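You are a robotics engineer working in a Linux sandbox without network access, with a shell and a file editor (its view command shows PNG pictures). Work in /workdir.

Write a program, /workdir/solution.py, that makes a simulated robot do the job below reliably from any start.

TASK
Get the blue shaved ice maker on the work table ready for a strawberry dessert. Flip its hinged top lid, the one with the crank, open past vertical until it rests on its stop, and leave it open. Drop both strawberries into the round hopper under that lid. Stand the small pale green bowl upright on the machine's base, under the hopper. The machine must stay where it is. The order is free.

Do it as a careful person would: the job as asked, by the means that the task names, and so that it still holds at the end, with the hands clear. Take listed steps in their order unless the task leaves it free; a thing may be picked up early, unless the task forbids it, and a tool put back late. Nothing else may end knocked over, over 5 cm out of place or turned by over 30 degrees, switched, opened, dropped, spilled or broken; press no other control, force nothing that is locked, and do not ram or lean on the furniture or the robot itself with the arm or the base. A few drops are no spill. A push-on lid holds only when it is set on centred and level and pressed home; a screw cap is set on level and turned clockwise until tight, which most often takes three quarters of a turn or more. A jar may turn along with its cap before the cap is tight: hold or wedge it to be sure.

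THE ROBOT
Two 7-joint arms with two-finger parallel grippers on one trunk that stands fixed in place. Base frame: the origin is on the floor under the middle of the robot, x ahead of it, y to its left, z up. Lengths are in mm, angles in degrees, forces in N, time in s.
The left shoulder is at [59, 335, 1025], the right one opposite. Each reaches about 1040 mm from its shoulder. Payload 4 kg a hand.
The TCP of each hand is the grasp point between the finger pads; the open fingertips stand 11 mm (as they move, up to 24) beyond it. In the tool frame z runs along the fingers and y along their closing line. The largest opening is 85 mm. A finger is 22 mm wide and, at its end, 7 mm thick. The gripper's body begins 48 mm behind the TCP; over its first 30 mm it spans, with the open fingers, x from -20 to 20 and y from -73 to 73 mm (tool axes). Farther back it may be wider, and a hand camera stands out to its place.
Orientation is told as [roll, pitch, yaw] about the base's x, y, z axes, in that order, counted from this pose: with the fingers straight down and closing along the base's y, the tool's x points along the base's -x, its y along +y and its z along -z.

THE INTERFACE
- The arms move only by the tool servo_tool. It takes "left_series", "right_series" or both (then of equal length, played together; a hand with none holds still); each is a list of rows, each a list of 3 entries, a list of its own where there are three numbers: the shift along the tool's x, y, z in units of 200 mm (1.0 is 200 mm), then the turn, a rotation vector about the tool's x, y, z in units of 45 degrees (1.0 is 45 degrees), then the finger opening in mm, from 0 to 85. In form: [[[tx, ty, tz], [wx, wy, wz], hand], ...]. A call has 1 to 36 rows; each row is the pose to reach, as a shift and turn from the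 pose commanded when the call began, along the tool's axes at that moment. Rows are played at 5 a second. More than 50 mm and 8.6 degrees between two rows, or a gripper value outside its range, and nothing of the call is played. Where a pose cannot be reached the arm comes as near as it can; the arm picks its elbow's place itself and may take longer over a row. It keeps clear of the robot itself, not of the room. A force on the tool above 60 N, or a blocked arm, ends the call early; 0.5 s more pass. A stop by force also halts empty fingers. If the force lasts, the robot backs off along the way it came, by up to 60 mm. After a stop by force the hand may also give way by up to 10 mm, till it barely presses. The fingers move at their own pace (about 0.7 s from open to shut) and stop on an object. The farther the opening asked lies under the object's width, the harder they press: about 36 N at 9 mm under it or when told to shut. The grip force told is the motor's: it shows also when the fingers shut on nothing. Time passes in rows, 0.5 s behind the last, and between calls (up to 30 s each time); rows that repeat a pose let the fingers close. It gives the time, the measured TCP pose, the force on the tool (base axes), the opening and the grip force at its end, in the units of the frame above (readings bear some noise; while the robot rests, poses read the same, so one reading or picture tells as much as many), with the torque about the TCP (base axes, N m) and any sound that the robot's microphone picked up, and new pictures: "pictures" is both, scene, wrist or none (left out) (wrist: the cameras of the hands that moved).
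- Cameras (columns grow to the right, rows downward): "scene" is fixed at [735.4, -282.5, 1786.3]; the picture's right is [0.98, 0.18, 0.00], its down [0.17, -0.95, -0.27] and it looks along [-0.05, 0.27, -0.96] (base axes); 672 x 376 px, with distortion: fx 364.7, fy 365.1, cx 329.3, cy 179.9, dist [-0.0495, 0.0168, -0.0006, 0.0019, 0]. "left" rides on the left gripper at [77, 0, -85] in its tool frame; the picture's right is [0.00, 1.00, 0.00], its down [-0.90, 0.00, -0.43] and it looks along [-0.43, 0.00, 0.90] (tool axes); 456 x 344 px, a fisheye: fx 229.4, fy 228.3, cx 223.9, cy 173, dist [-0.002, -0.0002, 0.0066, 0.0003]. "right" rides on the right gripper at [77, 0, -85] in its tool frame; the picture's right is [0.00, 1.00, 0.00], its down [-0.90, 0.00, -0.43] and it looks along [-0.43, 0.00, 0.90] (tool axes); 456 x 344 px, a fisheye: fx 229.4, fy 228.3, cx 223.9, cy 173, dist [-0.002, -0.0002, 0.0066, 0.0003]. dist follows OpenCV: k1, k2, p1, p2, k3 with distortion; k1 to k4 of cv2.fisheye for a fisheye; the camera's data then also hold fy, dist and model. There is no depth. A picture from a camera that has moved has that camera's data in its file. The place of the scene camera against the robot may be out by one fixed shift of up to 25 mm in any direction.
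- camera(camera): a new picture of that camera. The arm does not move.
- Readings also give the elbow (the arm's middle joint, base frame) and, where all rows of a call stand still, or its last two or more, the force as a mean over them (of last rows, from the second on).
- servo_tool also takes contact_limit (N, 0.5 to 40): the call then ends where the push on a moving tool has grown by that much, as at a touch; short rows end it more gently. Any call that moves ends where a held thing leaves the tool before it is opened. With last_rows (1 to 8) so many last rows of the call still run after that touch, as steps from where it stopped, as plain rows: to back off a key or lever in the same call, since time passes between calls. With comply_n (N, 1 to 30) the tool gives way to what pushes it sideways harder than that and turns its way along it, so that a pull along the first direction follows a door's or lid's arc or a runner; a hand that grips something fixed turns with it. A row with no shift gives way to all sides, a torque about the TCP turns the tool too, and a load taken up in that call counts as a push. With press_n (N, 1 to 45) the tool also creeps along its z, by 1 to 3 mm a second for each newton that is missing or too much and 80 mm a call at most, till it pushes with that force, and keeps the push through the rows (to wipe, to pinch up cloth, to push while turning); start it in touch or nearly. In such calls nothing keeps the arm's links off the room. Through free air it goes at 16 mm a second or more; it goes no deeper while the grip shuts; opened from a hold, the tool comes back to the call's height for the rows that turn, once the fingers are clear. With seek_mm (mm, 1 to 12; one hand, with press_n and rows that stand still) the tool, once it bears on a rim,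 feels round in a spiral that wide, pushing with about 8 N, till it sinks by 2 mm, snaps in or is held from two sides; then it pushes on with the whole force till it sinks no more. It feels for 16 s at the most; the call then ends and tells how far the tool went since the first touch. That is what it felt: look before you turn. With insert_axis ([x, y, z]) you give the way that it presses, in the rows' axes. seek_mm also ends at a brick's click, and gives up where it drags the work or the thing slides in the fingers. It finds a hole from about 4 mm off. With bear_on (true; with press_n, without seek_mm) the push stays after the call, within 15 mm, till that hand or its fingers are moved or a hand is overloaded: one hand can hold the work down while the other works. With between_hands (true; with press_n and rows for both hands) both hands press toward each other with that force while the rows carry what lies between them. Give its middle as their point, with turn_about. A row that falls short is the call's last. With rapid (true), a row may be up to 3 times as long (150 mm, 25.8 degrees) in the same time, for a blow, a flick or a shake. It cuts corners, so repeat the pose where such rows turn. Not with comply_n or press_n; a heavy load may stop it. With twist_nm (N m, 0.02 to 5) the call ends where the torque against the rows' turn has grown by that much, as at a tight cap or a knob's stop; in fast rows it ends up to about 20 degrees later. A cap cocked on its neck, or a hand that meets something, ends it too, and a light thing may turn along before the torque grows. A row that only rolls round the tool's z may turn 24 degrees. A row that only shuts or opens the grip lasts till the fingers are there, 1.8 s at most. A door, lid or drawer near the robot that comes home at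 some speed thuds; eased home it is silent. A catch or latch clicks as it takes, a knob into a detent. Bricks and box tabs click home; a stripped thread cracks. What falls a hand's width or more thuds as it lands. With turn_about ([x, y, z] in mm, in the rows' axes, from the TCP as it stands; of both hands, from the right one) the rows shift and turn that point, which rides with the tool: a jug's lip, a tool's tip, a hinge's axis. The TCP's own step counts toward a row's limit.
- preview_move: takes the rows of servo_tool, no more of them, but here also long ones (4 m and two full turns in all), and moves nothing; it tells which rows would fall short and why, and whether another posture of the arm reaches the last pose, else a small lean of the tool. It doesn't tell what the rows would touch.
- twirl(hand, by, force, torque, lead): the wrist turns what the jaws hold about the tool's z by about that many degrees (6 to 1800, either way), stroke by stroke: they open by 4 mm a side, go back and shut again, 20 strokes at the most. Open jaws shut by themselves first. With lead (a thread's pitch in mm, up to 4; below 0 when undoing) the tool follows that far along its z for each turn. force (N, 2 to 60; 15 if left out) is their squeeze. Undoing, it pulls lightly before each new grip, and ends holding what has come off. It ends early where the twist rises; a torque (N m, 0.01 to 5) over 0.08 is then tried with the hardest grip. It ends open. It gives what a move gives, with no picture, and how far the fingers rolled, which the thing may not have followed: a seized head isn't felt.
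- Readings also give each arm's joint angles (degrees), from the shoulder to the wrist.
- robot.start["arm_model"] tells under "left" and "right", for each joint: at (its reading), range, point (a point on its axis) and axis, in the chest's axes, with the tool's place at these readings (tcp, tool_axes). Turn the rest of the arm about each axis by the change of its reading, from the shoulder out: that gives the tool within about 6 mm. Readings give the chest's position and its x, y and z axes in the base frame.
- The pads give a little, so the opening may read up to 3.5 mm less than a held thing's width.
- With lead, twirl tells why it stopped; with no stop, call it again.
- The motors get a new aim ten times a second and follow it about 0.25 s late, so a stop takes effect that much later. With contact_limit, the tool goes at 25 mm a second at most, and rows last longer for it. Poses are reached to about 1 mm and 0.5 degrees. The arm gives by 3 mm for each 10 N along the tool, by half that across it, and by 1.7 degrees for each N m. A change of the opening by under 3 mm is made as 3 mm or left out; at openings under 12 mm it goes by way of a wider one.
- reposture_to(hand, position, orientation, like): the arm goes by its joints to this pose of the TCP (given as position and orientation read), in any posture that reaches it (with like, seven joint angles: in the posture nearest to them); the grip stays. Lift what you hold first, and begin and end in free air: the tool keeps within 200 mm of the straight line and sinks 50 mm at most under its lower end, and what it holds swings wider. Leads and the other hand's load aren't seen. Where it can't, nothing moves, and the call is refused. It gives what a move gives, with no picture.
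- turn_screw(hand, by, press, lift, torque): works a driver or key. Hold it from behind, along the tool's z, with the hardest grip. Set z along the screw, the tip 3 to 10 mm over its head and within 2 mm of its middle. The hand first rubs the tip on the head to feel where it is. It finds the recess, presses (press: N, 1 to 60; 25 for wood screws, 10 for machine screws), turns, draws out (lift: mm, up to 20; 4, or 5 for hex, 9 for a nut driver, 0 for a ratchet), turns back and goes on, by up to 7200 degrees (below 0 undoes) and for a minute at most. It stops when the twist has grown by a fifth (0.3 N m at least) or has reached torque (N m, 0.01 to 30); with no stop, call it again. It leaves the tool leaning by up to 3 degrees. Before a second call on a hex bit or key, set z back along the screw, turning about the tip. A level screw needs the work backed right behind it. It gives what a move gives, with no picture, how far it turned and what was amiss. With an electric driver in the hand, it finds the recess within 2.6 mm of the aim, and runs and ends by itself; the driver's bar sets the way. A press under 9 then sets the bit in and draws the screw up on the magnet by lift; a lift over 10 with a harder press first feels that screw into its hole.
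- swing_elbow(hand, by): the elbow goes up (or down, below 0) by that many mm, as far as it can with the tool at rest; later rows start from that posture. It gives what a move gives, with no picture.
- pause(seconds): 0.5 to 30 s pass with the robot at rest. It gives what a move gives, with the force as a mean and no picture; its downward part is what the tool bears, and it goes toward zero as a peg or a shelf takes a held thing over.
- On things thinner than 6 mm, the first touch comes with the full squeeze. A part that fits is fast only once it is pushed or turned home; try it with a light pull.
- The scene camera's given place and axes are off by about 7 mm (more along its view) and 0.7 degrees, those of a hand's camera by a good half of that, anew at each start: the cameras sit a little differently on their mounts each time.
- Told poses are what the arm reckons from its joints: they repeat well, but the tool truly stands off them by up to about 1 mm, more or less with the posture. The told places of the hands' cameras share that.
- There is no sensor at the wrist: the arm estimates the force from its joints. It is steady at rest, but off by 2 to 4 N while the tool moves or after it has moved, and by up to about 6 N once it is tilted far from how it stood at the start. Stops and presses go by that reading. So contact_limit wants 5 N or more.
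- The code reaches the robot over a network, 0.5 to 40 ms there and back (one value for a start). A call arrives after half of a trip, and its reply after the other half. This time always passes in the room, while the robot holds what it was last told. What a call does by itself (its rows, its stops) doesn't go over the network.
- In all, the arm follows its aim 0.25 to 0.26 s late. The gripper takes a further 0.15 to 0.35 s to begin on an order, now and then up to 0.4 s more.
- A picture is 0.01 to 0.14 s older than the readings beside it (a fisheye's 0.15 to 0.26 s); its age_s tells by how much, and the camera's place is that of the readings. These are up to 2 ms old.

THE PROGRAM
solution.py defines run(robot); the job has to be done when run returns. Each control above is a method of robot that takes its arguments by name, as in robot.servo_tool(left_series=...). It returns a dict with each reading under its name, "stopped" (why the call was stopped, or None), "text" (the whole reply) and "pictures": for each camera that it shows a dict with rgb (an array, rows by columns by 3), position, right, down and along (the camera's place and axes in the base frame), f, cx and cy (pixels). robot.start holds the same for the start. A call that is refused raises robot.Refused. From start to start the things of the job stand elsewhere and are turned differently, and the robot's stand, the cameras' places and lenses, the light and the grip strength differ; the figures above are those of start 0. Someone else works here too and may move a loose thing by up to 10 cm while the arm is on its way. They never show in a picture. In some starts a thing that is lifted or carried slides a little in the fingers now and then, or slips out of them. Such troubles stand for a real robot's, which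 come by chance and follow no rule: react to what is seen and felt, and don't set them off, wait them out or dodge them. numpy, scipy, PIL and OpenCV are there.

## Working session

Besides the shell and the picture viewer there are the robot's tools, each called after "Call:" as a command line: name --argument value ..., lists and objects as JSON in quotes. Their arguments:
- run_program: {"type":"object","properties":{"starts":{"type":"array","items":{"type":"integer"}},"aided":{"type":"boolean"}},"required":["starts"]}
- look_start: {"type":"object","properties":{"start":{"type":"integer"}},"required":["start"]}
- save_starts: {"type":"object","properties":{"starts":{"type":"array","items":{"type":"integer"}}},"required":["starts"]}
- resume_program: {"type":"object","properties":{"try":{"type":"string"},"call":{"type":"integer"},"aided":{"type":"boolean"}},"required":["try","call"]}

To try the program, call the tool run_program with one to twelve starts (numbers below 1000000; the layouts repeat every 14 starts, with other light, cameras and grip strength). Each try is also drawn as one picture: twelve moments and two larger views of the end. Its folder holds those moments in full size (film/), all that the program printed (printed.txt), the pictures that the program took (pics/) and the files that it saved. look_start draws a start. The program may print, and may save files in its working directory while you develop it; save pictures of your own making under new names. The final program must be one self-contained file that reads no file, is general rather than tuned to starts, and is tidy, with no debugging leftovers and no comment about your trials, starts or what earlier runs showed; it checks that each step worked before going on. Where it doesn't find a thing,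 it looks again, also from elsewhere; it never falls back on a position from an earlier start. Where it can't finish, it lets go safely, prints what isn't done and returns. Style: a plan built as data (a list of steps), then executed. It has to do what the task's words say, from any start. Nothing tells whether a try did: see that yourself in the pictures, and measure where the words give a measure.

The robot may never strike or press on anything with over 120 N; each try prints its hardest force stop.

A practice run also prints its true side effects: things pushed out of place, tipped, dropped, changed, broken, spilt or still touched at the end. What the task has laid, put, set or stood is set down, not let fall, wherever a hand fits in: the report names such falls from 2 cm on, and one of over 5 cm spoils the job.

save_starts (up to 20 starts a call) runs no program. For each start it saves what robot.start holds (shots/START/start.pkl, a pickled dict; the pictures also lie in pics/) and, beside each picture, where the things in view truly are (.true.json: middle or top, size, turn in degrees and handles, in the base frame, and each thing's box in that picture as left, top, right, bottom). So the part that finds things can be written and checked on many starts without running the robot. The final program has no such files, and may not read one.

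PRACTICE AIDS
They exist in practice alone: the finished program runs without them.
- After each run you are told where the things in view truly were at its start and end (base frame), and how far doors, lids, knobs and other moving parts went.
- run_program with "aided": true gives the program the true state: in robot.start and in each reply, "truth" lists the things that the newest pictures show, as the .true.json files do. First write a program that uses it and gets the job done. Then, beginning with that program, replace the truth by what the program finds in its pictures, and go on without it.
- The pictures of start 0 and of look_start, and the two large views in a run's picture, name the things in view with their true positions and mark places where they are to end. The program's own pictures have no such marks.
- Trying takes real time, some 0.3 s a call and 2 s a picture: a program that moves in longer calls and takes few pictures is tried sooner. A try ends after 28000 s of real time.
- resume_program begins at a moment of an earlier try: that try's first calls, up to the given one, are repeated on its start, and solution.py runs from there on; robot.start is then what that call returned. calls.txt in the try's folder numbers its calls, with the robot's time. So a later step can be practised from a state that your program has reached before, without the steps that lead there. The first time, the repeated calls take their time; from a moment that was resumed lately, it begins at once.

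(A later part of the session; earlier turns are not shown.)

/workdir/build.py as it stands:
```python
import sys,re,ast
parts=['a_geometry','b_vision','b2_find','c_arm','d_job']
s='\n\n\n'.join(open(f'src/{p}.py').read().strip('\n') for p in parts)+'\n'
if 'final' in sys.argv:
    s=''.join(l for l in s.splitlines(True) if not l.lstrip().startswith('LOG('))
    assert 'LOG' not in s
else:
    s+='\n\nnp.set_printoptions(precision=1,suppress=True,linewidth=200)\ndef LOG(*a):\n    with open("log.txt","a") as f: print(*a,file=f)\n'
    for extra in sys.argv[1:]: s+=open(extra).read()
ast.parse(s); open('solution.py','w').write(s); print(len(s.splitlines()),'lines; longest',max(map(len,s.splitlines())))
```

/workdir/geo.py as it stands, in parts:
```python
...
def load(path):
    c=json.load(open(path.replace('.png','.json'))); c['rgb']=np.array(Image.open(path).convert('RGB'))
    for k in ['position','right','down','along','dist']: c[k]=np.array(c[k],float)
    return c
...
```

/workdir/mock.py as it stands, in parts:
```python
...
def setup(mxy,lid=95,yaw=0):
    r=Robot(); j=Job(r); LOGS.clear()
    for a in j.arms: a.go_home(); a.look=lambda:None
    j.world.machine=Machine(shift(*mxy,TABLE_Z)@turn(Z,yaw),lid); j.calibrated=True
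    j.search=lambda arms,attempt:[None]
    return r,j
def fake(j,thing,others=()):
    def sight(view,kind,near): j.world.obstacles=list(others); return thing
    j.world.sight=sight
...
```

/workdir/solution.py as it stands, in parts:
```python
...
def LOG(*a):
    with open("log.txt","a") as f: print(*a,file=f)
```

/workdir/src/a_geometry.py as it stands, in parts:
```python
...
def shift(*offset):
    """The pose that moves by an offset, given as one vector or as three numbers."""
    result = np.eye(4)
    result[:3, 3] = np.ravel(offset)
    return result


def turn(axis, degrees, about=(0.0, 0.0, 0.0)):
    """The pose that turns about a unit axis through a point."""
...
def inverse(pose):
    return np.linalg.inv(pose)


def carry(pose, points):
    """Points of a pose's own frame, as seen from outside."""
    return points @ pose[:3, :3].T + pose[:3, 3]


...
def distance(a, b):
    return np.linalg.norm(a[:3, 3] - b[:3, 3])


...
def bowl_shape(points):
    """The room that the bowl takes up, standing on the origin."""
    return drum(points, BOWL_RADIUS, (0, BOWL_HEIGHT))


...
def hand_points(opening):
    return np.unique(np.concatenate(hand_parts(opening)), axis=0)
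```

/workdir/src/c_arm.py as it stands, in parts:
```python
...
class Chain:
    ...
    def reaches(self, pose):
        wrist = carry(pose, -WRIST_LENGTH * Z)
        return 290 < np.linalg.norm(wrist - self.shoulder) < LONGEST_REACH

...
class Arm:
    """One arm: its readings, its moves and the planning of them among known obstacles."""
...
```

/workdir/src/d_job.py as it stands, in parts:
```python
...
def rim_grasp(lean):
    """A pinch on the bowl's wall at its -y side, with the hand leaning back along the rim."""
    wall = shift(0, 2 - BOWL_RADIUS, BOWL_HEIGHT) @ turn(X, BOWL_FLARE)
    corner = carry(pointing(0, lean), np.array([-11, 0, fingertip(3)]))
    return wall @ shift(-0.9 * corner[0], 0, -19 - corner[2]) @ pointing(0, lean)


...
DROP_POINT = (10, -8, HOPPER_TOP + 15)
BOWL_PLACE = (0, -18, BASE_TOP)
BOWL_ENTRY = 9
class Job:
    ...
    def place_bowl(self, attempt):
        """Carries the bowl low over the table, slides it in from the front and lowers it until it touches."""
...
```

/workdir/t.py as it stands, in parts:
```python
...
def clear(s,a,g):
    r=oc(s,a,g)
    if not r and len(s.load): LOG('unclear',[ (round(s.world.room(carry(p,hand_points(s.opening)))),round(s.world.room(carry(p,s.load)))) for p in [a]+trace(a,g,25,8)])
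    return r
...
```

```bash
cd /workdir && cat > /tmp/deep.py <<'E'
import sys; sys.path.insert(0,'/workdir')
from mock import *
for mxy in ((880,-50),(780,-100),(830,0)):
  r,j=setup(mxy); arm=j.arms[1]; hand=hand_points(30); M=j.world.machine.pose
  for y in (-60,-40,0,15,30,45,60):
    for x in (-10,10):
      thing=M@shift(x,y,12); good=[]
      for lean,heading in itertools.product((35,45,55,65,75),range(-15,76,15)):
        tool=thing@turn(Z,heading)@rim_grasp(lean)
        way=[tool@shift(0,0,-b) for b in np.linspace(170,0,12)]
        room=j.world.room(np.concatenate([carry(shift(0,0,6)@p,hand) for p in way+[shift(0,0,6)@tool]]))
        if room>3 and arm.chain.reaches(tool): good.append((round(room),lean,heading))
      print(mxy,x,y,sorted(good,reverse=True)[:5])
E
python /tmp/deep.py
```

```text
(880, -50) -10 -60 [(34, 55, 30), (34, 45, 30), (33, 65, 30), (33, 65, 15), (32, 55, 15)]
(880, -50) 10 -60 [(34, 55, 30), (34, 45, 30), (33, 65, 30), (32, 45, 15), (32, 35, 15)]
(880, -50) -10 -40 [(24, 65, 30), (23, 75, 30), (22, 75, 45), (22, 65, 45), (22, 55, 45)]
(880, -50) 10 -40 [(24, 65, 30), (23, 75, 30), (22, 75, 45), (22, 65, 45), (22, 55, 30)]
(880, -50) -10 0 [(9, 75, 45), (8, 75, 15), (5, 75, 30)]
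(880, -50) 10 0 [(9, 75, 45), (3, 75, 30), (3, 75, 15)]
(880, -50) -10 15 [(5, 75, 30), (3, 75, 45)]
(880, -50) 10 15 [(3, 75, 45), (3, 75, 30)]
(880, -50) -10 30 [(3, 75, 45)]
(880, -50) 10 30 [(3, 75, 45)]
(880, -50) -10 45 []
(880, -50) 10 45 []
(880, -50) -10 60 []
(880, -50) 10 60 []
(780, -100) -10 -60 [(34, 55, 30), (34, 45, 30), (33, 65, 30), (33, 65, 15), (32, 55, 15)]
(780, -100) 10 -60 [(34, 55, 30), (34, 45, 30), (33, 65, 30), (32, 45, 15), (32, 35, 30)]
(780, -100) -10 -40 [(24, 65, 30), (23, 75, 30), (22, 75, 45), (22, 65, 45), (22, 55, 60)]
(780, -100) 10 -40 [(24, 65, 30), (23, 75, 30), (22, 75, 45), (22, 65, 45), (22, 55, 60)]
(780, -100) -10 0 [(15, 75, 60), (9, 75, 45), (8, 75, 15), (5, 75, 30), (5, 65, 60)]
(780, -100) 10 0 [(15, 75, 60), (9, 75, 45), (5, 65, 60), (3, 75, 30), (3, 75, 15)]
(780, -100) -10 15 [(8, 75, 60), (5, 75, 30), (3, 75, 45)]
(780, -100) 10 15 [(8, 75, 60), (3, 75, 45), (3, 75, 30)]
(780, -100) -10 30 [(3, 75, 60), (3, 75, 45)]
(780, -100) 10 30 [(3, 75, 45)]
(780, -100) -10 45 [(3, 75, 60)]
(780, -100) 10 45 []
(780, -100) -10 60 []
(780, -100) 10 60 []
(830, 0) -10 -60 [(34, 55, 30), (34, 45, 30), (33, 65, 30), (33, 65, 15), (32, 55, 15)]
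(830, 0) 10 -60 [(34, 55, 30), (34, 45, 30), (33, 65, 30), (32, 45, 15), (32, 35, 30)]
(830, 0) -10 -40 [(24, 65, 30), (23, 75, 30), (22, 75, 45), (22, 65, 45), (22, 55, 45)]
(830, 0) 10 -40 [(24, 65, 30), (23, 75, 30), (22, 75, 45), (22, 65, 45), (22, 55, 45)]
(830, 0) -10 0 [(15, 75, 60), (9, 75, 45), (8, 75, 15), (5, 75, 30), (5, 65, 60)]
(830, 0) 10 0 [(15, 75, 60), (9, 75, 45), (3, 75, 30), (3, 75, 15)]
(830, 0) -10 15 [(8, 75, 60), (5, 75, 30), (3, 75, 45)]
(830, 0) 10 15 [(8, 75, 60), (3, 75, 45), (3, 75, 30)]
(830, 0) -10 30 [(3, 75, 60), (3, 75, 45)]
(830, 0) 10 30 [(3, 75, 45)]
(830, 0) -10 45 [(3, 75, 60)]
(830, 0) 10 45 []
(830, 0) -10 60 []
(830, 0) 10 60 []
```

```bash
cd /workdir && tail -22 runs/020_start120/calls.txt | tr '\n' ';'; cat > /tmp/near.py <<'E'
import sys; sys.path.insert(0,'/workdir')
from mock import *
r,j=setup((830,-100)); arm=j.arms[1]; M=j.world.machine.pose; B=M@shift(1,-18,12)
r.width=5; fake(j,shift(872,-271,710)); j.place_bowl(0); r.width=0
rec=[]
r.hook=lambda k,g,o: rec.append(round(bowl_shape(carry(inverse(B)@g,hand_points(o))).min()))
for f in (j.bowl_is_placed,j.inspect_top,j.bowl_is_placed):
    rec.clear(); f(); print(rec)
E
python /tmp/near.py
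```

```text
130 278.9 s servo_tool;131 280.5 s servo_tool;132 281.5 s pause;133 281.5 s camera;134 283.7 s servo_tool;135 289.6 s servo_tool;136 292.2 s servo_tool;137 295.4 s servo_tool;138 299.1 s servo_tool;139 301.2 s servo_tool;140 302.3 s pause;141 302.3 s camera;142 304.9 s servo_tool;143 308.6 s servo_tool;144 309.7 s pause;145 309.7 s camera;146 314.0 s servo_tool;147 315.0 s pause;148 315.1 s camera;149 316.9 s servo_tool;150 319.6 s servo_tool;151 324.1 s reposture_to;[44, 49, 52, 54]
[84, 106, 121, 141, 164, 190, 217, 246, 276]
[264, 253, 242, 231, 222, 212, 202, 170, 140, 111, 87, 73, 72]
```

```bash
cd /workdir && sed -i 's/^BOWL_PLACE = (0, -18, BASE_TOP)/BOWL_PLACE = (0, -20, BASE_TOP)/' src/d_job.py && cat > src/x_fault.py <<'E'

import random
_play = Arm.play
FAULTS = {}
def play(self, poses, openings, touch=None):
    if len(self.load) and self.world.machine is not None:
        kind = 'berry' if len(self.load) < 20 else 'bowl'
        if FAULTS.get(kind):
            test = FAULTS[kind][0]
            for k, p in enumerate(poses):
                c = carry(inverse(self.world.machine.pose) @ p, self.load.mean(axis=0))
                if test(c) and openings[k] == self.opening and distance(p, self.aim) > 3:
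                    FAULTS[kind].pop(0)
                    o = self.opening
                    _play(self, poses[:k + 1], openings[:k + 1])
                    _play(self, [self.aim] * 8, [o + 22] * 4 + [o] * 4)
                    LOG('FAULT', kind, c)
                    return 'the held thing left the tool'
    return _play(self, poses, openings, touch)
Arm.play = play
_run = run
def run(robot):
    rng = random.Random(int(robot.start['left_position'][0] * 10))
    h = rng.uniform(60, 200); r = rng.uniform(60, 100); y = rng.uniform(-130, -75)
    FAULTS['berry'] = [lambda c: c[2] > h, lambda c: np.hypot(*c[:2]) < r]
    FAULTS['bowl'] = [lambda c: c[2] > 40, lambda c: c[1] > y and abs(c[0]) < 20]
    _run(robot)
E
python build.py src/x_fault.py
```

```text
1153 lines; longest 152
```

Call:
run_program --starts '[125,120,121,122,123]'

```text
start 125: the program ran to its end; ended at 858 s after 479 calls; force stops 0; side effects: berry on the floor; picture: runs/021_start125/film.png
truly, at the start (base frame, mm): ice hopper lid middle [830.0, -53.0, 920.0], turned to -0.0 degrees (shut 0.0, open 95.0); strawberry middle [796.0, 280.0, 725.0], turned -158.0 degrees; ice hopper top [830.0, -50.0, 853.0], turned 0.0 degrees; strawberry middle [766.0, 355.0, 725.0], turned -106.0 degrees; small side bowl middle [828.0, -428.0, 731.0], turned 52.0 degrees; shaved ice stand top [830.0, -70.0, 722.0], turned 0.0 degrees
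truly, at the end (base frame, mm): ice hopper lid middle [830.0, 20.0, 974.0], turned to 95.0 degrees (shut 0.0, open 95.0); strawberry middle [260.0, -31.0, 12.0], turned 89.0 degrees; ice hopper top [830.0, -50.0, 853.0], turned 0.0 degrees; strawberry middle [830.0, -51.0, 867.0], turned -99.0 degrees; small side bowl middle [830.0, -70.0, 743.0], turned 51.0 degrees
truly, parts that move: ice hopper lid turns from 0 (shut) to 95 (open) degrees: -0 at the start, -0 to 95 on the way, 95 at the end; shaved ice crank turns from 0 (shut) to 360 (open) degrees: -0 at the start, -0.3 to -0 on the way, -0.3 at the end; dumpling press leaf turns from 0 (shut) to 180 (open) degrees: -0 at the start, -0 to -0 on the way, -0 at the end
Trouble while trying to drop one strawberry into the hopper: the left arm stopped: the held thing left the tool
Trouble while trying to drop one strawberry into the hopper: the left arm stopped: the held thing left the tool
Trouble while trying to drop the other strawberry into the hopper: no strawberry is to be seen
Trouble while trying to drop the other strawberry into the hopper: no strawberry is to be seen
Trouble while trying to drop the other strawberry into the hopper: no strawberry is to be seen
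Trouble while trying to drop the other strawberry into the hopper: the strawberry is no longer there
Trouble while trying to drop the other strawberry into the hopper: no strawberry is to be seen
Trouble while trying to stand the bowl on the base under the hopper: the right arm stopped: the held thing left the tool
Trouble while trying to stand the bowl on the base under the hopper: the right arm stopped: the held thing left the tool
Not done: drop the other strawberry into the hopper

start 120: the program ran to its end; ended at 912 s after 505 calls; force stops 0; side effects: berry on the floor; picture: runs/021_start120/film.png
truly, at the start (base frame, mm): ice hopper lid middle [830.0, -103.0, 920.0], turned to -0.0 degrees (shut 0.0, open 95.0); strawberry middle [693.0, 19.0, 725.0], turned 26.0 degrees; strawberry middle [680.0, 301.0, 725.0], turned -83.0 degrees; small side bowl middle [873.0, -271.0, 731.0], turned 170.0 degrees; shaved ice stand top [830.0, -120.0, 722.0], turned 0.0 degrees
truly, at the end (base frame, mm): ice hopper lid middle [830.0, -30.0, 974.0], turned to 95.0 degrees (shut 0.0, open 95.0); strawberry middle [-851.0, -206.0, 13.0], turned -117.0 degrees; ice hopper top [830.0, -100.0, 853.0], turned 0.0 degrees; strawberry middle [837.0, -126.0, 867.0], turned -71.0 degrees; small side bowl middle [835.0, -122.0, 743.0], turned 176.0 degrees
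truly, parts that move: ice hopper lid turns from 0 (shut) to 95 (open) degrees: -0 at the start, -0 to 95 on the way, 95 at the end; shaved ice crank turns from 0 (shut) to 360 (open) degrees: -0 at the start, -0.3 to -0 on the way, -0.3 at the end; dumpling press leaf turns from 0 (shut) to 180 (open) degrees: -0 at the start, -0 to -0 on the way, -0 at the end
Trouble while trying to drop one strawberry into the hopper: the left arm stopped: the held thing left the tool
Trouble while trying to drop one strawberry into the hopper: the left arm stopped: the held thing left the tool
Trouble while trying to drop the other strawberry into the hopper: no strawberry is to be seen
Trouble while trying to drop the other strawberry into the hopper: no strawberry is to be seen
Trouble while trying to drop the other strawberry into the hopper: no strawberry is to be seen
Trouble while trying to drop the other strawberry into the hopper: no strawberry is to be seen
Trouble while trying to drop the other strawberry into the hopper: no strawberry is to be seen
Trouble while trying to stand the bowl on the base under the hopper: the right arm stopped: the held thing left the tool
Trouble while trying to stand the bowl on the base under the hopper: the right arm stopped: the held thing left the tool
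Not done: drop the other strawberry into the hopper

start 121: the program ran to its end; ended at 893 s after 511 calls; force stops 0; side effects: berry on the floor; picture: runs/021_start121/film.png
truly, at the start (base frame, mm): ice hopper lid middle [830.0, -53.0, 920.0], turned to -0.0 degrees (shut 0.0, open 95.0); strawberry middle [764.0, 71.0, 725.0], turned 31.0 degrees; strawberry middle [832.0, 384.0, 725.0], turned 173.0 degrees; small side bowl middle [843.0, -286.0, 731.0], turned -119.0 degrees; shaved ice stand top [830.0, -70.0, 722.0], turned 0.0 degrees
truly, at the end (base frame, mm): ice hopper lid middle [830.0, 20.0, 974.0], turned to 95.0 degrees (shut 0.0, open 95.0); ice hopper top [830.0, -50.0, 853.0], turned 0.0 degrees; strawberry middle [853.0, -37.0, 868.0], turned -149.0 degrees; small side bowl middle [831.0, -70.0, 743.0], turned -110.0 degrees
truly, parts that move: ice hopper lid turns from 0 (shut) to 95 (open) degrees: -0 at the start, -0 to 95 on the way, 95 at the end; shaved ice crank turns from 0 (shut) to 360 (open) degrees: -0 at the start, -0.3 to -0 on the way, -0.3 at the end; dumpling press leaf turns from 0 (shut) to 180 (open) degrees: -0 at the start, -0 to -0 on the way, -0 at the end; hot water unlock key slides from 0 (shut) to 2 (open) mm: -0 at the start, -0 to -0 on the way, -0 at the end
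Trouble while trying to drop one strawberry into the hopper: the left arm stopped: the held thing left the tool
Trouble while trying to drop one strawberry into the hopper: the left arm stopped: the held thing left the tool
Trouble while trying to drop the other strawberry into the hopper: no strawberry is to be seen
Trouble while trying to drop the other strawberry into the hopper: no strawberry is to be seen
Trouble while trying to drop the other strawberry into the hopper: no strawberry is to be seen
Trouble while trying to drop the other strawberry into the hopper: no strawberry is to be seen
Trouble while trying to drop the other strawberry into the hopper: no strawberry is to be seen
Trouble while trying to stand the bowl on the base under the hopper: the right arm stopped: the held thing left the tool
Trouble while trying to stand the bowl on the base under the hopper: the right arm stopped: the held thing left the tool
Not done: drop the other strawberry into the hopper

start 122: the program ran to its end; ended at 657 s after 334 calls; force stops 0; side effects: none; picture: runs/021_start122/film.png
truly, at the start (base frame, mm): ice hopper lid middle [880.0, -103.0, 920.0], turned to -0.0 degrees (shut 0.0, open 95.0); strawberry middle [845.0, 282.0, 725.0], turned -29.0 degrees; ice hopper top [880.0, -100.0, 853.0], turned 0.0 degrees; strawberry middle [941.0, 114.0, 725.0], turned 84.0 degrees; small side bowl middle [837.0, -536.0, 731.0], turned 138.0 degrees; shaved ice stand top [880.0, -120.0, 722.0], turned 0.0 degrees
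truly, at the end (base frame, mm): ice hopper lid middle [880.0, -30.0, 974.0], turned to 95.0 degrees (shut 0.0, open 95.0); strawberry middle [907.0, -100.0, 868.0], turned -34.0 degrees; ice hopper top [880.0, -100.0, 853.0], turned 0.0 degrees; strawberry middle [820.0, -106.0, 863.0], turned -136.0 degrees; small side bowl middle [879.0, -121.0, 743.0], turned 148.0 degrees
truly, parts that move: ice hopper lid turns from 0 (shut) to 95 (open) degrees: -0 at the start, -0 to 95 on the way, 95 at the end; shaved ice crank turns from 0 (shut) to 360 (open) degrees: -0 at the start, -0.3 to -0 on the way, -0.3 at the end; dumpling press leaf turns from 0 (shut) to 180 (open) degrees: -0 at the start, -0 to -0 on the way, -0 at the end
Trouble while trying to drop one strawberry into the hopper: the left arm stopped: the held thing left the tool
Trouble while trying to drop one strawberry into the hopper: the left arm stopped: the held thing left the tool
Trouble while trying to drop the other strawberry into the hopper: the strawberry is out of reach
Trouble while trying to drop the other strawberry into the hopper: the strawberry is out of reach
Trouble while trying to drop the other strawberry into the hopper: the strawberry is out of reach
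Trouble while trying to drop the other strawberry into the hopper: the strawberry is out of reach
Trouble while trying to drop the other strawberry into the hopper: the strawberry is out of reach
Trouble while trying to stand the bowl on the base under the hopper: the right arm stopped: the held thing left the tool
Trouble while trying to stand the bowl on the base under the hopper: the right arm stopped: the held thing left the tool
Not done: drop the other strawberry into the hopper

start 123: the program ran to its end; ended at 914 s after 516 calls; force stops 0; side effects: berry on the floor; picture: runs/021_start123/film.png
truly, at the start (base frame, mm): ice hopper lid middle [830.0, -53.0, 920.0], turned to -0.0 degrees (shut 0.0, open 95.0); strawberry middle [734.0, 152.0, 725.0], turned -78.0 degrees; strawberry middle [807.0, 220.0, 725.0], turned -110.0 degrees; small side bowl middle [829.0, -392.0, 731.0], turned -117.0 degrees; shaved ice stand top [830.0, -70.0, 722.0], turned 0.0 degrees
truly, at the end (base frame, mm): ice hopper lid middle [830.0, 20.0, 974.0], turned to 95.0 degrees (shut 0.0, open 95.0); ice hopper top [830.0, -50.0, 853.0], turned 0.0 degrees; strawberry middle [830.0, -52.0, 867.0], turned -101.0 degrees; small side bowl middle [830.0, -68.0, 743.0], turned -105.0 degrees; shaved ice stand top [830.0, -70.0, 722.0], turned 0.0 degrees
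truly, parts that move: ice hopper lid turns from 0 (shut) to 95 (open) degrees: -0 at the start, -0 to 95 on the way, 95 at the end; shaved ice crank turns from 0 (shut) to 360 (open) degrees: -0 at the start, -0.3 to -0 on the way, -0.3 at the end; dumpling press leaf turns from 0 (shut) to 180 (open) degrees: -0 at the start, -0 to -0 on the way, -0 at the end
Trouble while trying to drop one strawberry into the hopper: the left arm stopped: the held thing left the tool
Trouble while trying to drop one strawberry into the hopper: the left arm stopped: the held thing left the tool
Trouble while trying to drop the other strawberry into the hopper: no strawberry is to be seen
Trouble while trying to drop the other strawberry into the hopper: the strawberry is out of reach
Trouble while trying to drop the other strawberry into the hopper: no strawberry is to be seen
Trouble while trying to drop the other strawberry into the hopper: no strawberry is to be seen
Trouble while trying to drop the other strawberry into the hopper: the strawberry is no longer there
Trouble while trying to stand the bowl on the base under the hopper: the right arm stopped: the held thing left the tool
Trouble while trying to stand the bowl on the base under the hopper: the right arm stopped: the held thing left the tool
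Not done: drop the other strawberry into the hopper
```

```bash
cd /workdir && for f in runs/021*/log.txt; do echo $f; grep "FAULT\|placed" $f | tr '\n' ';'; echo; done
```

```text
runs/021_start120/log.txt
FAULT berry [-124.5   84.2   91.8];FAULT berry [-80.3  -7.6 243.2];FAULT bowl [  22.2 -218.1   40. ];  placed [  24.4 -216.2   -0. ] 1.0;FAULT bowl [ -0.6 -88.2  49.2];  placed [  24.5 -212.    -0. ] 1.0;  placed [  4.8 -20.9  12. ] 1.0;  placed [  4.9 -20.4  12. ] 1.0;
runs/021_start121/log.txt
FAULT berry [-12.1 370.5  62.7];FAULT berry [-63.4  -7.9 242.7];FAULT bowl [  12.4 -236.    43.8];  placed [  13.1 -233.7   -0. ] 1.0;FAULT bowl [ -1.1 -88.5  49.7];  placed [  14.2 -231.7   -0. ] 1.0;  placed [  0.7 -19.3  12. ] 1.0;  placed [ -0.1 -20.8  12.6] 0.9997;
runs/021_start122/log.txt
FAULT berry [-64.4  74.9 190.3];FAULT berry [-45.5  -7.7 243. ];FAULT bowl [ -44.1 -434.6   43.8];FAULT bowl [ -1.5 -56.9  49.5];  placed [  1.  -20.8  12. ] 1.0;  placed [  2.8 -17.7  12. ] 1.0;
runs/021_start123/log.txt
FAULT berry [-96.1 203.6  86.8];FAULT berry [-80.3  -8.1 243.2];FAULT bowl [  19.  -400.2   40.2];FAULT bowl [  0.  -55.6  50. ];  placed [ -0.4 -17.7  12. ] 1.0;  placed [ -0.3 -17.   12. ] 1.0;
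runs/021_start125/log.txt
FAULT berry [-60.  183.2 123.3];FAULT berry [-80.3  -7.6 243.2];FAULT bowl [  -3.5 -377.5   43.9];FAULT bowl [ -2.4 -55.3  49.2];  placed [ -0.3 -20.2  12. ] 1.0;  placed [  1.7 -17.2  12. ] 1.0;
```

```bash
cd /workdir && ls && wc -l src/*.py && cat build.py && cat src/d_job.py
```

```text
__pycache__
build.py
colstat.py
dev.py
ex1.py
ex2.py
fitbowl.py
fitdims.py
geo.py
grips.py
kin.py
lib0.py
mc.py
mc1.txt
mc2.txt
mock.py
mont.py
mounts.pkl
pics
rect.py
regress.py
runs
search.py
shots
solution.py
src
start0
t.py
tab.py
tb.py
wire.py
  217 src/a_geometry.py
  139 src/b2_find.py
  157 src/b_vision.py
  195 src/c_arm.py
  415 src/d_job.py
   23 src/x_crush.py
    8 src/x_dbg.py
   27 src/x_fault.py
   37 src/x_res.py
   89 src/x_world0.py
 1307 total
import sys,re,ast
parts=['a_geometry','b_vision','b2_find','c_arm','d_job']
s='\n\n\n'.join(open(f'src/{p}.py').read().strip('\n') for p in parts)+'\n'
if 'final' in sys.argv:
    s=''.join(l for l in s.splitlines(True) if not l.lstrip().startswith('LOG('))
    assert 'LOG' not in s
else:
    s+='\n\nnp.set_printoptions(precision=1,suppress=True,linewidth=200)\ndef LOG(*a):\n    with open("log.txt","a") as f: print(*a,file=f)\n'
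    for extra in sys.argv[1:]: s+=open(extra).read()
ast.parse(s); open('solution.py','w').write(s); print(len(s.splitlines()),'lines; longest',max(map(len,s.splitlines())))


# ---------------------------------------------------------------- the loose things

def berry_grasps():
    """Tool poses in a strawberry's frame, the steepest first, with the fingertips just above the table."""
    attitudes = itertools.product(range(10, 56, 5), range(-60, 61, 15))
    for tilt, heading in sorted(attitudes, key=lambda attitude: attitude[0] + 0.3 * abs(attitude[1])):
        inset = (BERRY_WAIST - 2.5) / (np.cos(np.radians(tilt)) + np.sin(np.radians(tilt)))
        yield shift(0, 0, BERRY_WAIST) @ pointing(heading, tilt) @ shift(11 - inset, 0, inset - fingertip(26))


def rim_grasp(lean):
    """A pinch on the bowl's wall at its -y side, with the hand leaning back along the rim."""
    wall = shift(0, 2 - BOWL_RADIUS, BOWL_HEIGHT) @ turn(X, BOWL_FLARE)
    corner = carry(pointing(0, lean), np.array([-11, 0, fingertip(3)]))
    return wall @ shift(-0.9 * corner[0], 0, -19 - corner[2]) @ pointing(0, lean)


def bowl_grasps():
    for lean, heading in itertools.product((35, 45, 55), (15, 0, -15, 30, -30, -45, -60)):
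        yield turn(Z, heading) @ rim_grasp(lean)


Kind = namedtuple("Kind", "name colour find shape hull grasps opening closing firmness widths lift")
Thing = namedtuple("Thing", "kind pose")

# A strawberry is light and bruises easily, so the fingers feel for it in small steps and barely press.
BERRY = Kind("strawberry", "red", find_berries, berry_shape,
             np.r_[ring(BERRY_RADIUS, BERRY_RADIUS, 8), ring(5, 0, 4)], berry_grasps,
             opening=50, closing=np.arange(29.5, 20, -0.35), firmness=0.95, widths=(18, 33), lift=25)
BOWL = Kind("bowl", "green", find_bowls, bowl_shape,
            np.r_[ring(BOWL_RADIUS, BOWL_HEIGHT), ring(BOWL_FOOT, 0, 12)], bowl_grasps,
            opening=30, closing=(0,), firmness=10, widths=(2, 14), lift=16)


class World:
    """What has been seen on the table."""

    def __init__(self):
        self.machine = None
        self.obstacles = []

    def room(self, points):
        """The least distance from any of the points to the table or a thing on it."""
        gaps = [points[:, 2] - TABLE_Z]
        gaps += [thing.kind.shape(carry(inverse(thing.pose), points)) for thing in self.obstacles]
        if self.machine is not None:
            gaps.append(machine_shape(self.machine, points))
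        return np.min(gaps, initial=np.inf)

    def sight(self, view, kind, near):
        """The pose of the thing of a kind that is nearest to a pose, or None. All else counts as an obstacle."""
        things = [Thing(each, pose) for each in (BERRY, BOWL) for pose in each.find(view, self.machine)]
        target = min((thing for thing in things if thing.kind is kind),
                     key=lambda thing: distance(thing.pose, near), default=None)
        self.obstacles = [thing for thing in self.obstacles if not view.shows(thing.pose[:3, 3])]
        self.obstacles += [thing for thing in things if thing is not target]
        LOG("  sight", *[(t.kind.name[0], *t.pose[:3, 3].round(1).tolist(), round(float(np.degrees(np.arccos(min(1, t.pose[2, 2])))))) for t in things])
        return None if target is None else target.pose


# ---------------------------------------------------------------- the steps

# Camera stations as (eye, target, up). Lookouts are in the base frame, the others lie about the machine.
LOOKOUTS = {side: [((620, sign * y, TABLE_Z + 400), (800, sign * y, TABLE_Z), Z) for y in (200, 450, 0)]
            for side, sign in (("left", 1), ("right", -1))}
SURVEY = {
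    "left": [((-120, 60, 420), (0, 0, 130), Z), ((-200, 10, 330), (0, 0, 120), Z - Y),
             ((-130, 180, 340), (0, 0, 120), Z + X + Y)],
    "right": [((-70, -30, 440), (0, 0, 140), X), ((-130, -170, 350), (0, 0, 120), Z + X),
              ((-220, -70, 310), (0, 0, 130), 0.3 * Z - Y)],
}
OVER_HOPPER = [((-35, -5, 460), (x, y, 140), X) for x in (30, 80, 130, 180) for y in (0, -50, 50)]
BEFORE_BASE = [((x, -200, z), (10, -15, 40), X + 0.3 * Z) for x, z in ((-50, 180), (-100, 180), (-140, 160))]

STAND_OFFS = (170, 70, 0)
LOW_DETOURS = [(0, 0, 0), (0, -70, 0), (-70, 0, 0), (0, -140, 0)]
TOUCH = 7
LID_CAGE = 24
DROP_POINT = (10, -8, HOPPER_TOP + 15)
BOWL_PLACE = (0, -20, BASE_TOP)
BOWL_ENTRY = 9


class Job:
    """The actions that make up the job, and the checks that tell whether they worked."""

    def __init__(self, robot):
        self.robot, self.world = robot, World()
        self.arms = [Arm(robot, side, self.world) for side in ("left", "right")]
        self.scene_camera = Camera()
        self.calibrated = False
        self.picked_at = None
        self.top = None

    def use(self, arm):
        """Makes an arm the working one, with the other out of its way."""
        if arm is not self.arm:
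            self.arm.go_home()
            self.arm = arm
        return arm

    def nearest_arm(self, pose):
        return min(self.arms, key=lambda arm: np.linalg.norm(arm.chain.shoulder - pose[:3, 3]))

    def front_arm(self):
        return self.nearest_arm(self.world.machine.pose @ shift(0, -200, 0))

    def scene(self):
        return View(self.robot.camera(camera="scene")["pictures"]["scene"], self.scene_camera)

    def views_from(self, arm, stations, frame):
        """Pictures from those of the stations that an arm can get to, taken as they are asked for."""
        for station in stations:
            if self.use(arm).travel(frame @ camera_pose(*station)):
                yield arm.look()

    def search(self, arms, attempt):
        """Pictures of the table from one place after another; every other attempt begins with the hands."""
        if attempt % 2 == 0:
            yield self.scene()
        for arm in arms:
            yield from self.views_from(arm, LOOKOUTS[arm.side], np.eye(4))
            if self.calibrated:
                yield from self.views_from(arm, SURVEY[arm.side], shift(self.world.machine.pose[:3, 3]))
        self.arm.go_home()
        yield self.scene()

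    # -- the machine

    def survey(self, attempt):
        """Finds the machine and measures it with each hand, which also calibrates the cameras."""
        for arm in self.arms:
            arm.go_home()
            arm.camera = Camera()
        self.world.machine = next(filter(None, map(find_machine, self.search(self.arms, attempt))), None)
        if self.world.machine is None:
            raise Trouble("the machine is nowhere to be seen")
        LOG("coarse", self.world.machine.pose[:2, 3])
        for arm, doubt in zip(self.arms, (15, 1.5)):
            views = []
            for view in self.views_from(arm, SURVEY[arm.side], shift(self.world.machine.pose[:3, 3])):
                if arm is self.arms[0] and not views:
                    self.world.machine = find_machine(view) or self.world.machine
                views.append(view)
            if len(views) < 2:
                raise Trouble(f"the {arm.side} hand cannot get around the machine")
            machine, mount, fit = fit_machine(views, self.world.machine, doubt, doubt / 5, mount=(4, 0.35))
            LOG("survey", arm.side, machine.pose[:2, 3], round(np.degrees(machine.pose[1, 0]), 2), fit.values[4:], round(fit.share, 2))
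            if fit.share < 0.45:
                raise Trouble(f"the {arm.side} hand's pictures do not agree on the machine")
            self.world.machine, arm.camera = machine, Camera(mount, np.median([view.cast for view in views]))
        self.align_scene_camera()
        self.calibrated = True

    def machine_is_known(self):
        return self.calibrated

    def align_scene_camera(self):
        """Shifts the fixed camera so that it sees the machine where the hands do."""
        view = self.scene()
        seen = find_machine(view)
        if seen is not None:
            offset = self.world.machine.pose[:3, 3] - seen.pose[:3, 3]
            self.scene_camera = Camera(self.scene_camera.mount @ shift(offset @ view.pose[:3, :3]), view.cast)

    def inspect_top(self):
        """Measures the lid and counts what lies in the hopper, unless nothing was done since the last look."""
        if self.top is None:
            self.arm.grip(85)
            for arm in sorted(self.arms, key=lambda arm: arm is not self.arm):
                for view in self.views_from(arm, OVER_HOPPER, shift(self.world.machine.pose[:3, 3])):
                    machine = measure_lid(view, self.world.machine)
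                    if machine is not None:
                        self.world.machine = self.world.machine._replace(lid=min(machine.lid, LID_STOP))
                        self.top = machine.lid, count_in_hopper(view, machine)
                        return self.top
            raise Trouble("the top of the machine cannot be made out")
        return self.top

    # -- the lid

    def open_lid(self, attempt):
        """Slides the half-open fingers over and under the tab, and follows the lid's arc up to its stop."""
        machine, arm = self.world.machine, self.use(self.front_arm())
        cage = shift(-10, -63, TAB_UNDERSIDE + TAB_THICKNESS / 2) @ pointing(0, 90) @ turn(Z, 90)
        lifting = shift(0, 0, (LID_CAGE - TAB_THICKNESS) / 2) @ cage
        start = machine.pose @ lid_swing(machine.lid) @ cage
        end = LID_STOP + 2 + min(attempt, 2) / 2
        arc = [machine.pose @ lid_swing(angle) @ lifting for angle in np.linspace(machine.lid, end, 33)]
        arm.grip(LID_CAGE)
        if not arm.travel(start @ shift(0, 0, -90), [start] + arc):
            raise Trouble("the lid's tab is out of reach")
        arm.glide(start, touch=TOUCH)
        arm.glide(*arc, pace=STEADY)
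        self.world.machine = machine._replace(lid=LID_STOP)
        arm.glide(machine.pose @ lid_swing(LID_STOP) @ cage, pace=GENTLE)
        arm.glide(arm.aim @ shift(0, 0, -90))

    def lid_is_open(self):
        return self.inspect_top()[0] > LID_STOP - 1.5

    # -- picking up

    def hover_over(self, kind, thing, arms):
        """Takes an open hand to the start of a clear approach to a thing. Returns the grasp in the thing's frame."""
        hand = hand_points(kind.opening)
        for arm, grasp in itertools.product(arms, kind.grasps()):
            tool = thing @ grasp
            way = [tool @ shift(0, 0, -back) for back in np.linspace(STAND_OFFS[0], 0, 6)]
            swept = np.concatenate([carry(shift(0, 0, 6) @ pose, hand) for pose in way + [shift(0, 0, kind.lift) @ tool]])
            if arm.chain.reaches(tool) and self.world.room(swept) > 8:
                self.use(arm).grip(kind.opening)
                if arm.travel(way[0], [tool]):
                    return grasp
        raise Trouble(f"the {kind.name} is out of reach")

    def reach_around(self, kind, thing, arms):
        """Nears a thing in stages with a look at each, and begins anew wherever it turns out to lie elsewhere."""
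        for _ in range(6):
            grasp = self.hover_over(kind, thing, arms)
            hover = self.arm.aim
            for stand_off in STAND_OFFS:
                self.arm.glide(thing @ grasp @ shift(0, 0, -stand_off), touch=TOUCH)
                seen = self.world.sight(self.arm.look(), kind, thing)
                if seen is None or distance(seen, thing) > 5:
                    break
                if stand_off == 0:
                    return thing, grasp
                thing = seen
            self.arm.glide(hover)
            thing = self.world.sight(self.arm.look(), kind, thing) if seen is None else seen
            if thing is None:
                raise Trouble(f"the {kind.name} is no longer there")
        raise Trouble(f"the {kind.name} does not stay in one place")

    def pick_up(self, kind, arms, attempt):
        """Finds a thing, grips it no harder than it needs and lifts it. Returns the grasp in the thing's frame."""
        self.world.obstacles = []
        sightings = (self.world.sight(view, kind, self.world.machine.pose) for view in self.search(arms, attempt))
        thing = next((pose for pose in sightings if pose is not None), None)
        if thing is None:
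            raise Trouble(f"no {kind.name} is to be seen")
        thing, grasp = self.reach_around(kind, thing, arms)
        arm = self.arm
        arm.pinch(kind.closing, kind.firmness)
        arm.load = carry(inverse(grasp), kind.hull)
        self.picked_at = Thing(kind, shift(0, 0, kind.lift) @ arm.aim)
        self.check_hold()
        arm.glide(self.picked_at.pose, pace=GENTLE)
        self.check_hold()
        return grasp

    def is_holding(self):
        """Whether the fingers stand as wide as the thing, and either feel it or are seen to have it."""
        arm, kind = self.arm, self.picked_at.kind
        if not kind.widths[0] < arm.gap < kind.widths[1]:
            return False
        if arm.squeeze > 0.7 * kind.firmness:
            return True
        view = arm.look()
        return view.sample(view.colours[kind.colour], carry(arm.pose, arm.load.mean(axis=0, keepdims=True)))[0]

    def check_hold(self):
        LOG("  hold", self.arm.gap, self.arm.squeeze)
        if not self.is_holding():
            raise Trouble(f"the {self.picked_at.kind.name} is not in the fingers")

    def release(self, opening):
        self.arm.grip(opening, rows=6)
        self.arm.load, self.picked_at = np.empty((0, 3)), None

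    def let_go(self):
        """Sets what the hand holds down where it came from, and draws the hand back."""
        arm = self.arm
        if self.picked_at is not None:
            if self.is_holding():
                arm.travel(self.picked_at.pose)
                height = carry(arm.aim, arm.load)[:, 2].min() - TABLE_Z
                arm.feel(shift(0, 0, -height) @ arm.aim, touch=5)
            self.release(self.picked_at.kind.opening)
        if self.world.room(carry(arm.aim, hand_points(arm.opening))) < 60:
            arm.feel(arm.aim @ shift(0, 0, -80), pace=STEADY)
        arm.go_home()

    # -- the strawberries

    def drop_berry(self, attempt):
        """Takes a strawberry from the table and lets it go just over the hopper's mouth."""
        grasp = self.pick_up(BERRY, sorted(self.arms, key=lambda arm: arm is self.front_arm()), attempt)
        arm, held = self.arm, carry(inverse(grasp), BERRY_WAIST * Z)
        mouth = shift(carry(self.world.machine.pose, np.array(DROP_POINT)))
        for tilt, heading in itertools.product((60, 50, 70), (0, -15, 15, -30, 30)):
            tool = mouth @ pointing(heading, tilt) @ shift(-held)
            above = shift(-40, 0, 30) @ tool
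            if self.world.room(carry(tool, hand_points(38))) > 4 and arm.travel(above, [tool]):
                LOG("  drop", tilt, heading)
                arm.glide(tool, pace=GENTLE)
                self.check_hold()
                self.release(38)
                arm.glide(above)
                return
        raise Trouble("there is no way to the hopper")

    def hopper_holds(self, count):
        return self.inspect_top()[1] >= count

    # -- the bowl

    def bring_to_front(self, grasp):
        """Carries the bowl before the machine, tipped no more than the hand needs to pass under the deck.

        Returns the tool's pose that will set it on the base.
        """
        arm, machine = self.arm, self.world.machine.pose
        shut, opened = hand_points(arm.gap), hand_points(BOWL.opening)
        for tilt, heading in itertools.product(range(0, 22, 2), (15, 0, -15, 30, -30)):
            tool = machine @ shift(BOWL_PLACE) @ turn(Z, heading) @ turn(X, tilt, about=-BOWL_FOOT * Y) @ grasp
            entry = shift(0, 0, BOWL_ENTRY) @ tool
            swept = [carry(entry, shut)] + [carry(tool @ shift(0, 0, -back), opened) for back in (0, 25, 50)]
            if (self.world.room(np.concatenate(swept)) > 5
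                    and arm.travel(shift(-130 * machine[:3, 1]) @ entry, [entry, tool], LOW_DETOURS)):
                LOG("  placing", tilt, heading)
                return tool
        raise Trouble("there is no way under the deck")

    def place_bowl(self, attempt):
        """Carries the bowl low over the table, slides it in from the front and lowers it until it touches."""
        grasp = self.pick_up(BOWL, [self.front_arm()], attempt)
        # The bowl is round, so its frame may be turned until the fingers are on its -y side.
        grasp = turn(Z, -90 - np.degrees(np.arctan2(grasp[1, 1], grasp[0, 1]))) @ grasp
        arm = self.arm
        too_far = (arm.aim @ inverse(grasp))[0, 3] - self.world.machine.pose[0, 3]
        if too_far > 0:
            arm.travel(shift(-too_far, 0, 0) @ arm.aim, detours=[(0, 0, 0)])
        tool = self.bring_to_front(grasp)

        bowl, support = fit_bowl(arm.look(), arm.pose @ inverse(grasp), grasp[:3, 3], 4, 4, 8)
        LOG("  in hand", *difference(arm.pose @ inverse(grasp), bowl), support)
        self.check_hold()
        if support > 30:
            tool = self.bring_to_front(inverse(bowl) @ arm.pose)
        arm.glide(shift(0, 0, BOWL_ENTRY) @ tool, touch=TOUCH)
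        self.check_hold()
        arm.feel(shift(0, 0, -6) @ tool, pace=(1.5, 1), touch=5)
        LOG("  down", arm.pose[:3, 3] - tool[:3, 3])
        self.release(BOWL.opening)
        arm.glide(arm.aim @ shift(0, 0, -70), pace=GENTLE)

    def bowl_is_placed(self):
        """Whether the bowl is seen upright on the base, with its middle under the hopper."""
        machine = self.world.machine
        for view in self.views_from(self.front_arm(), BEFORE_BASE, machine.pose):
            for bowl in find_bowls(view, machine):
                x, y, z = carry(inverse(machine.pose), bowl[:3, 3])
                LOG("  placed", np.array([x, y, z]), round(float(bowl[2, 2]), 4))
                return np.hypot(x, y) < 32 and abs(z - BASE_TOP) < 4 and bowl[2, 2] > np.cos(np.radians(6))
        return False


# ---------------------------------------------------------------- the plan

Step = namedtuple("Step", "aim action check attempts needs")

LOCATE = Step("locate the machine", Job.survey, Job.machine_is_known, attempts=3, needs=())
OPEN = Step("open the lid onto its stop", Job.open_lid, Job.lid_is_open, attempts=3, needs=(LOCATE,))
PLAN = [
    LOCATE,
    OPEN,
    Step("drop one strawberry into the hopper", Job.drop_berry, partial(Job.hopper_holds, count=1),
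         attempts=5, needs=(LOCATE, OPEN)),
    Step("drop the other strawberry into the hopper", Job.drop_berry, partial(Job.hopper_holds, count=2),
         attempts=5, needs=(LOCATE, OPEN)),
    Step("stand the bowl on the base under the hopper", Job.place_bowl, Job.bowl_is_placed,
         attempts=5, needs=(LOCATE,)),
]


def guarded(job, aim, call, *arguments):
    """The result of a call. After trouble it is None, and the hand has let go and drawn back."""
    try:
        return call(job, *arguments)
    except (Trouble, job.robot.Refused) as trouble:
        print(f"Trouble while trying to {aim}: {trouble}")
        if call is not Job.let_go:
            guarded(job, "let go", Job.let_go)
        return None


def perform(job, step):
    """Repeats a step until its check passes or its attempts are used up."""
    for attempt in range(step.attempts):
        job.top = None
        LOG("STEP", step.aim, attempt)
        guarded(job, step.aim, step.action, attempt)
        if guarded(job, step.aim, step.check):
            return True
    return False


def run(robot):
    job = Job(robot)
    done = []
    for step in PLAN:
        if all(need in done for need in step.needs) and perform(job, step):
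            done.append(step)

    # Someone else works here too, so whatever was done is looked over once more and mended if need be.
    job.top = None
    done = [step for step in done if guarded(job, step.aim, step.check) or perform(job, step)]
    guarded(job, "let go", Job.let_go)
    missing = [step.aim for step in PLAN if step not in done]
    print("Not done: " + "; ".join(missing) if missing else "The machine is ready.")
```

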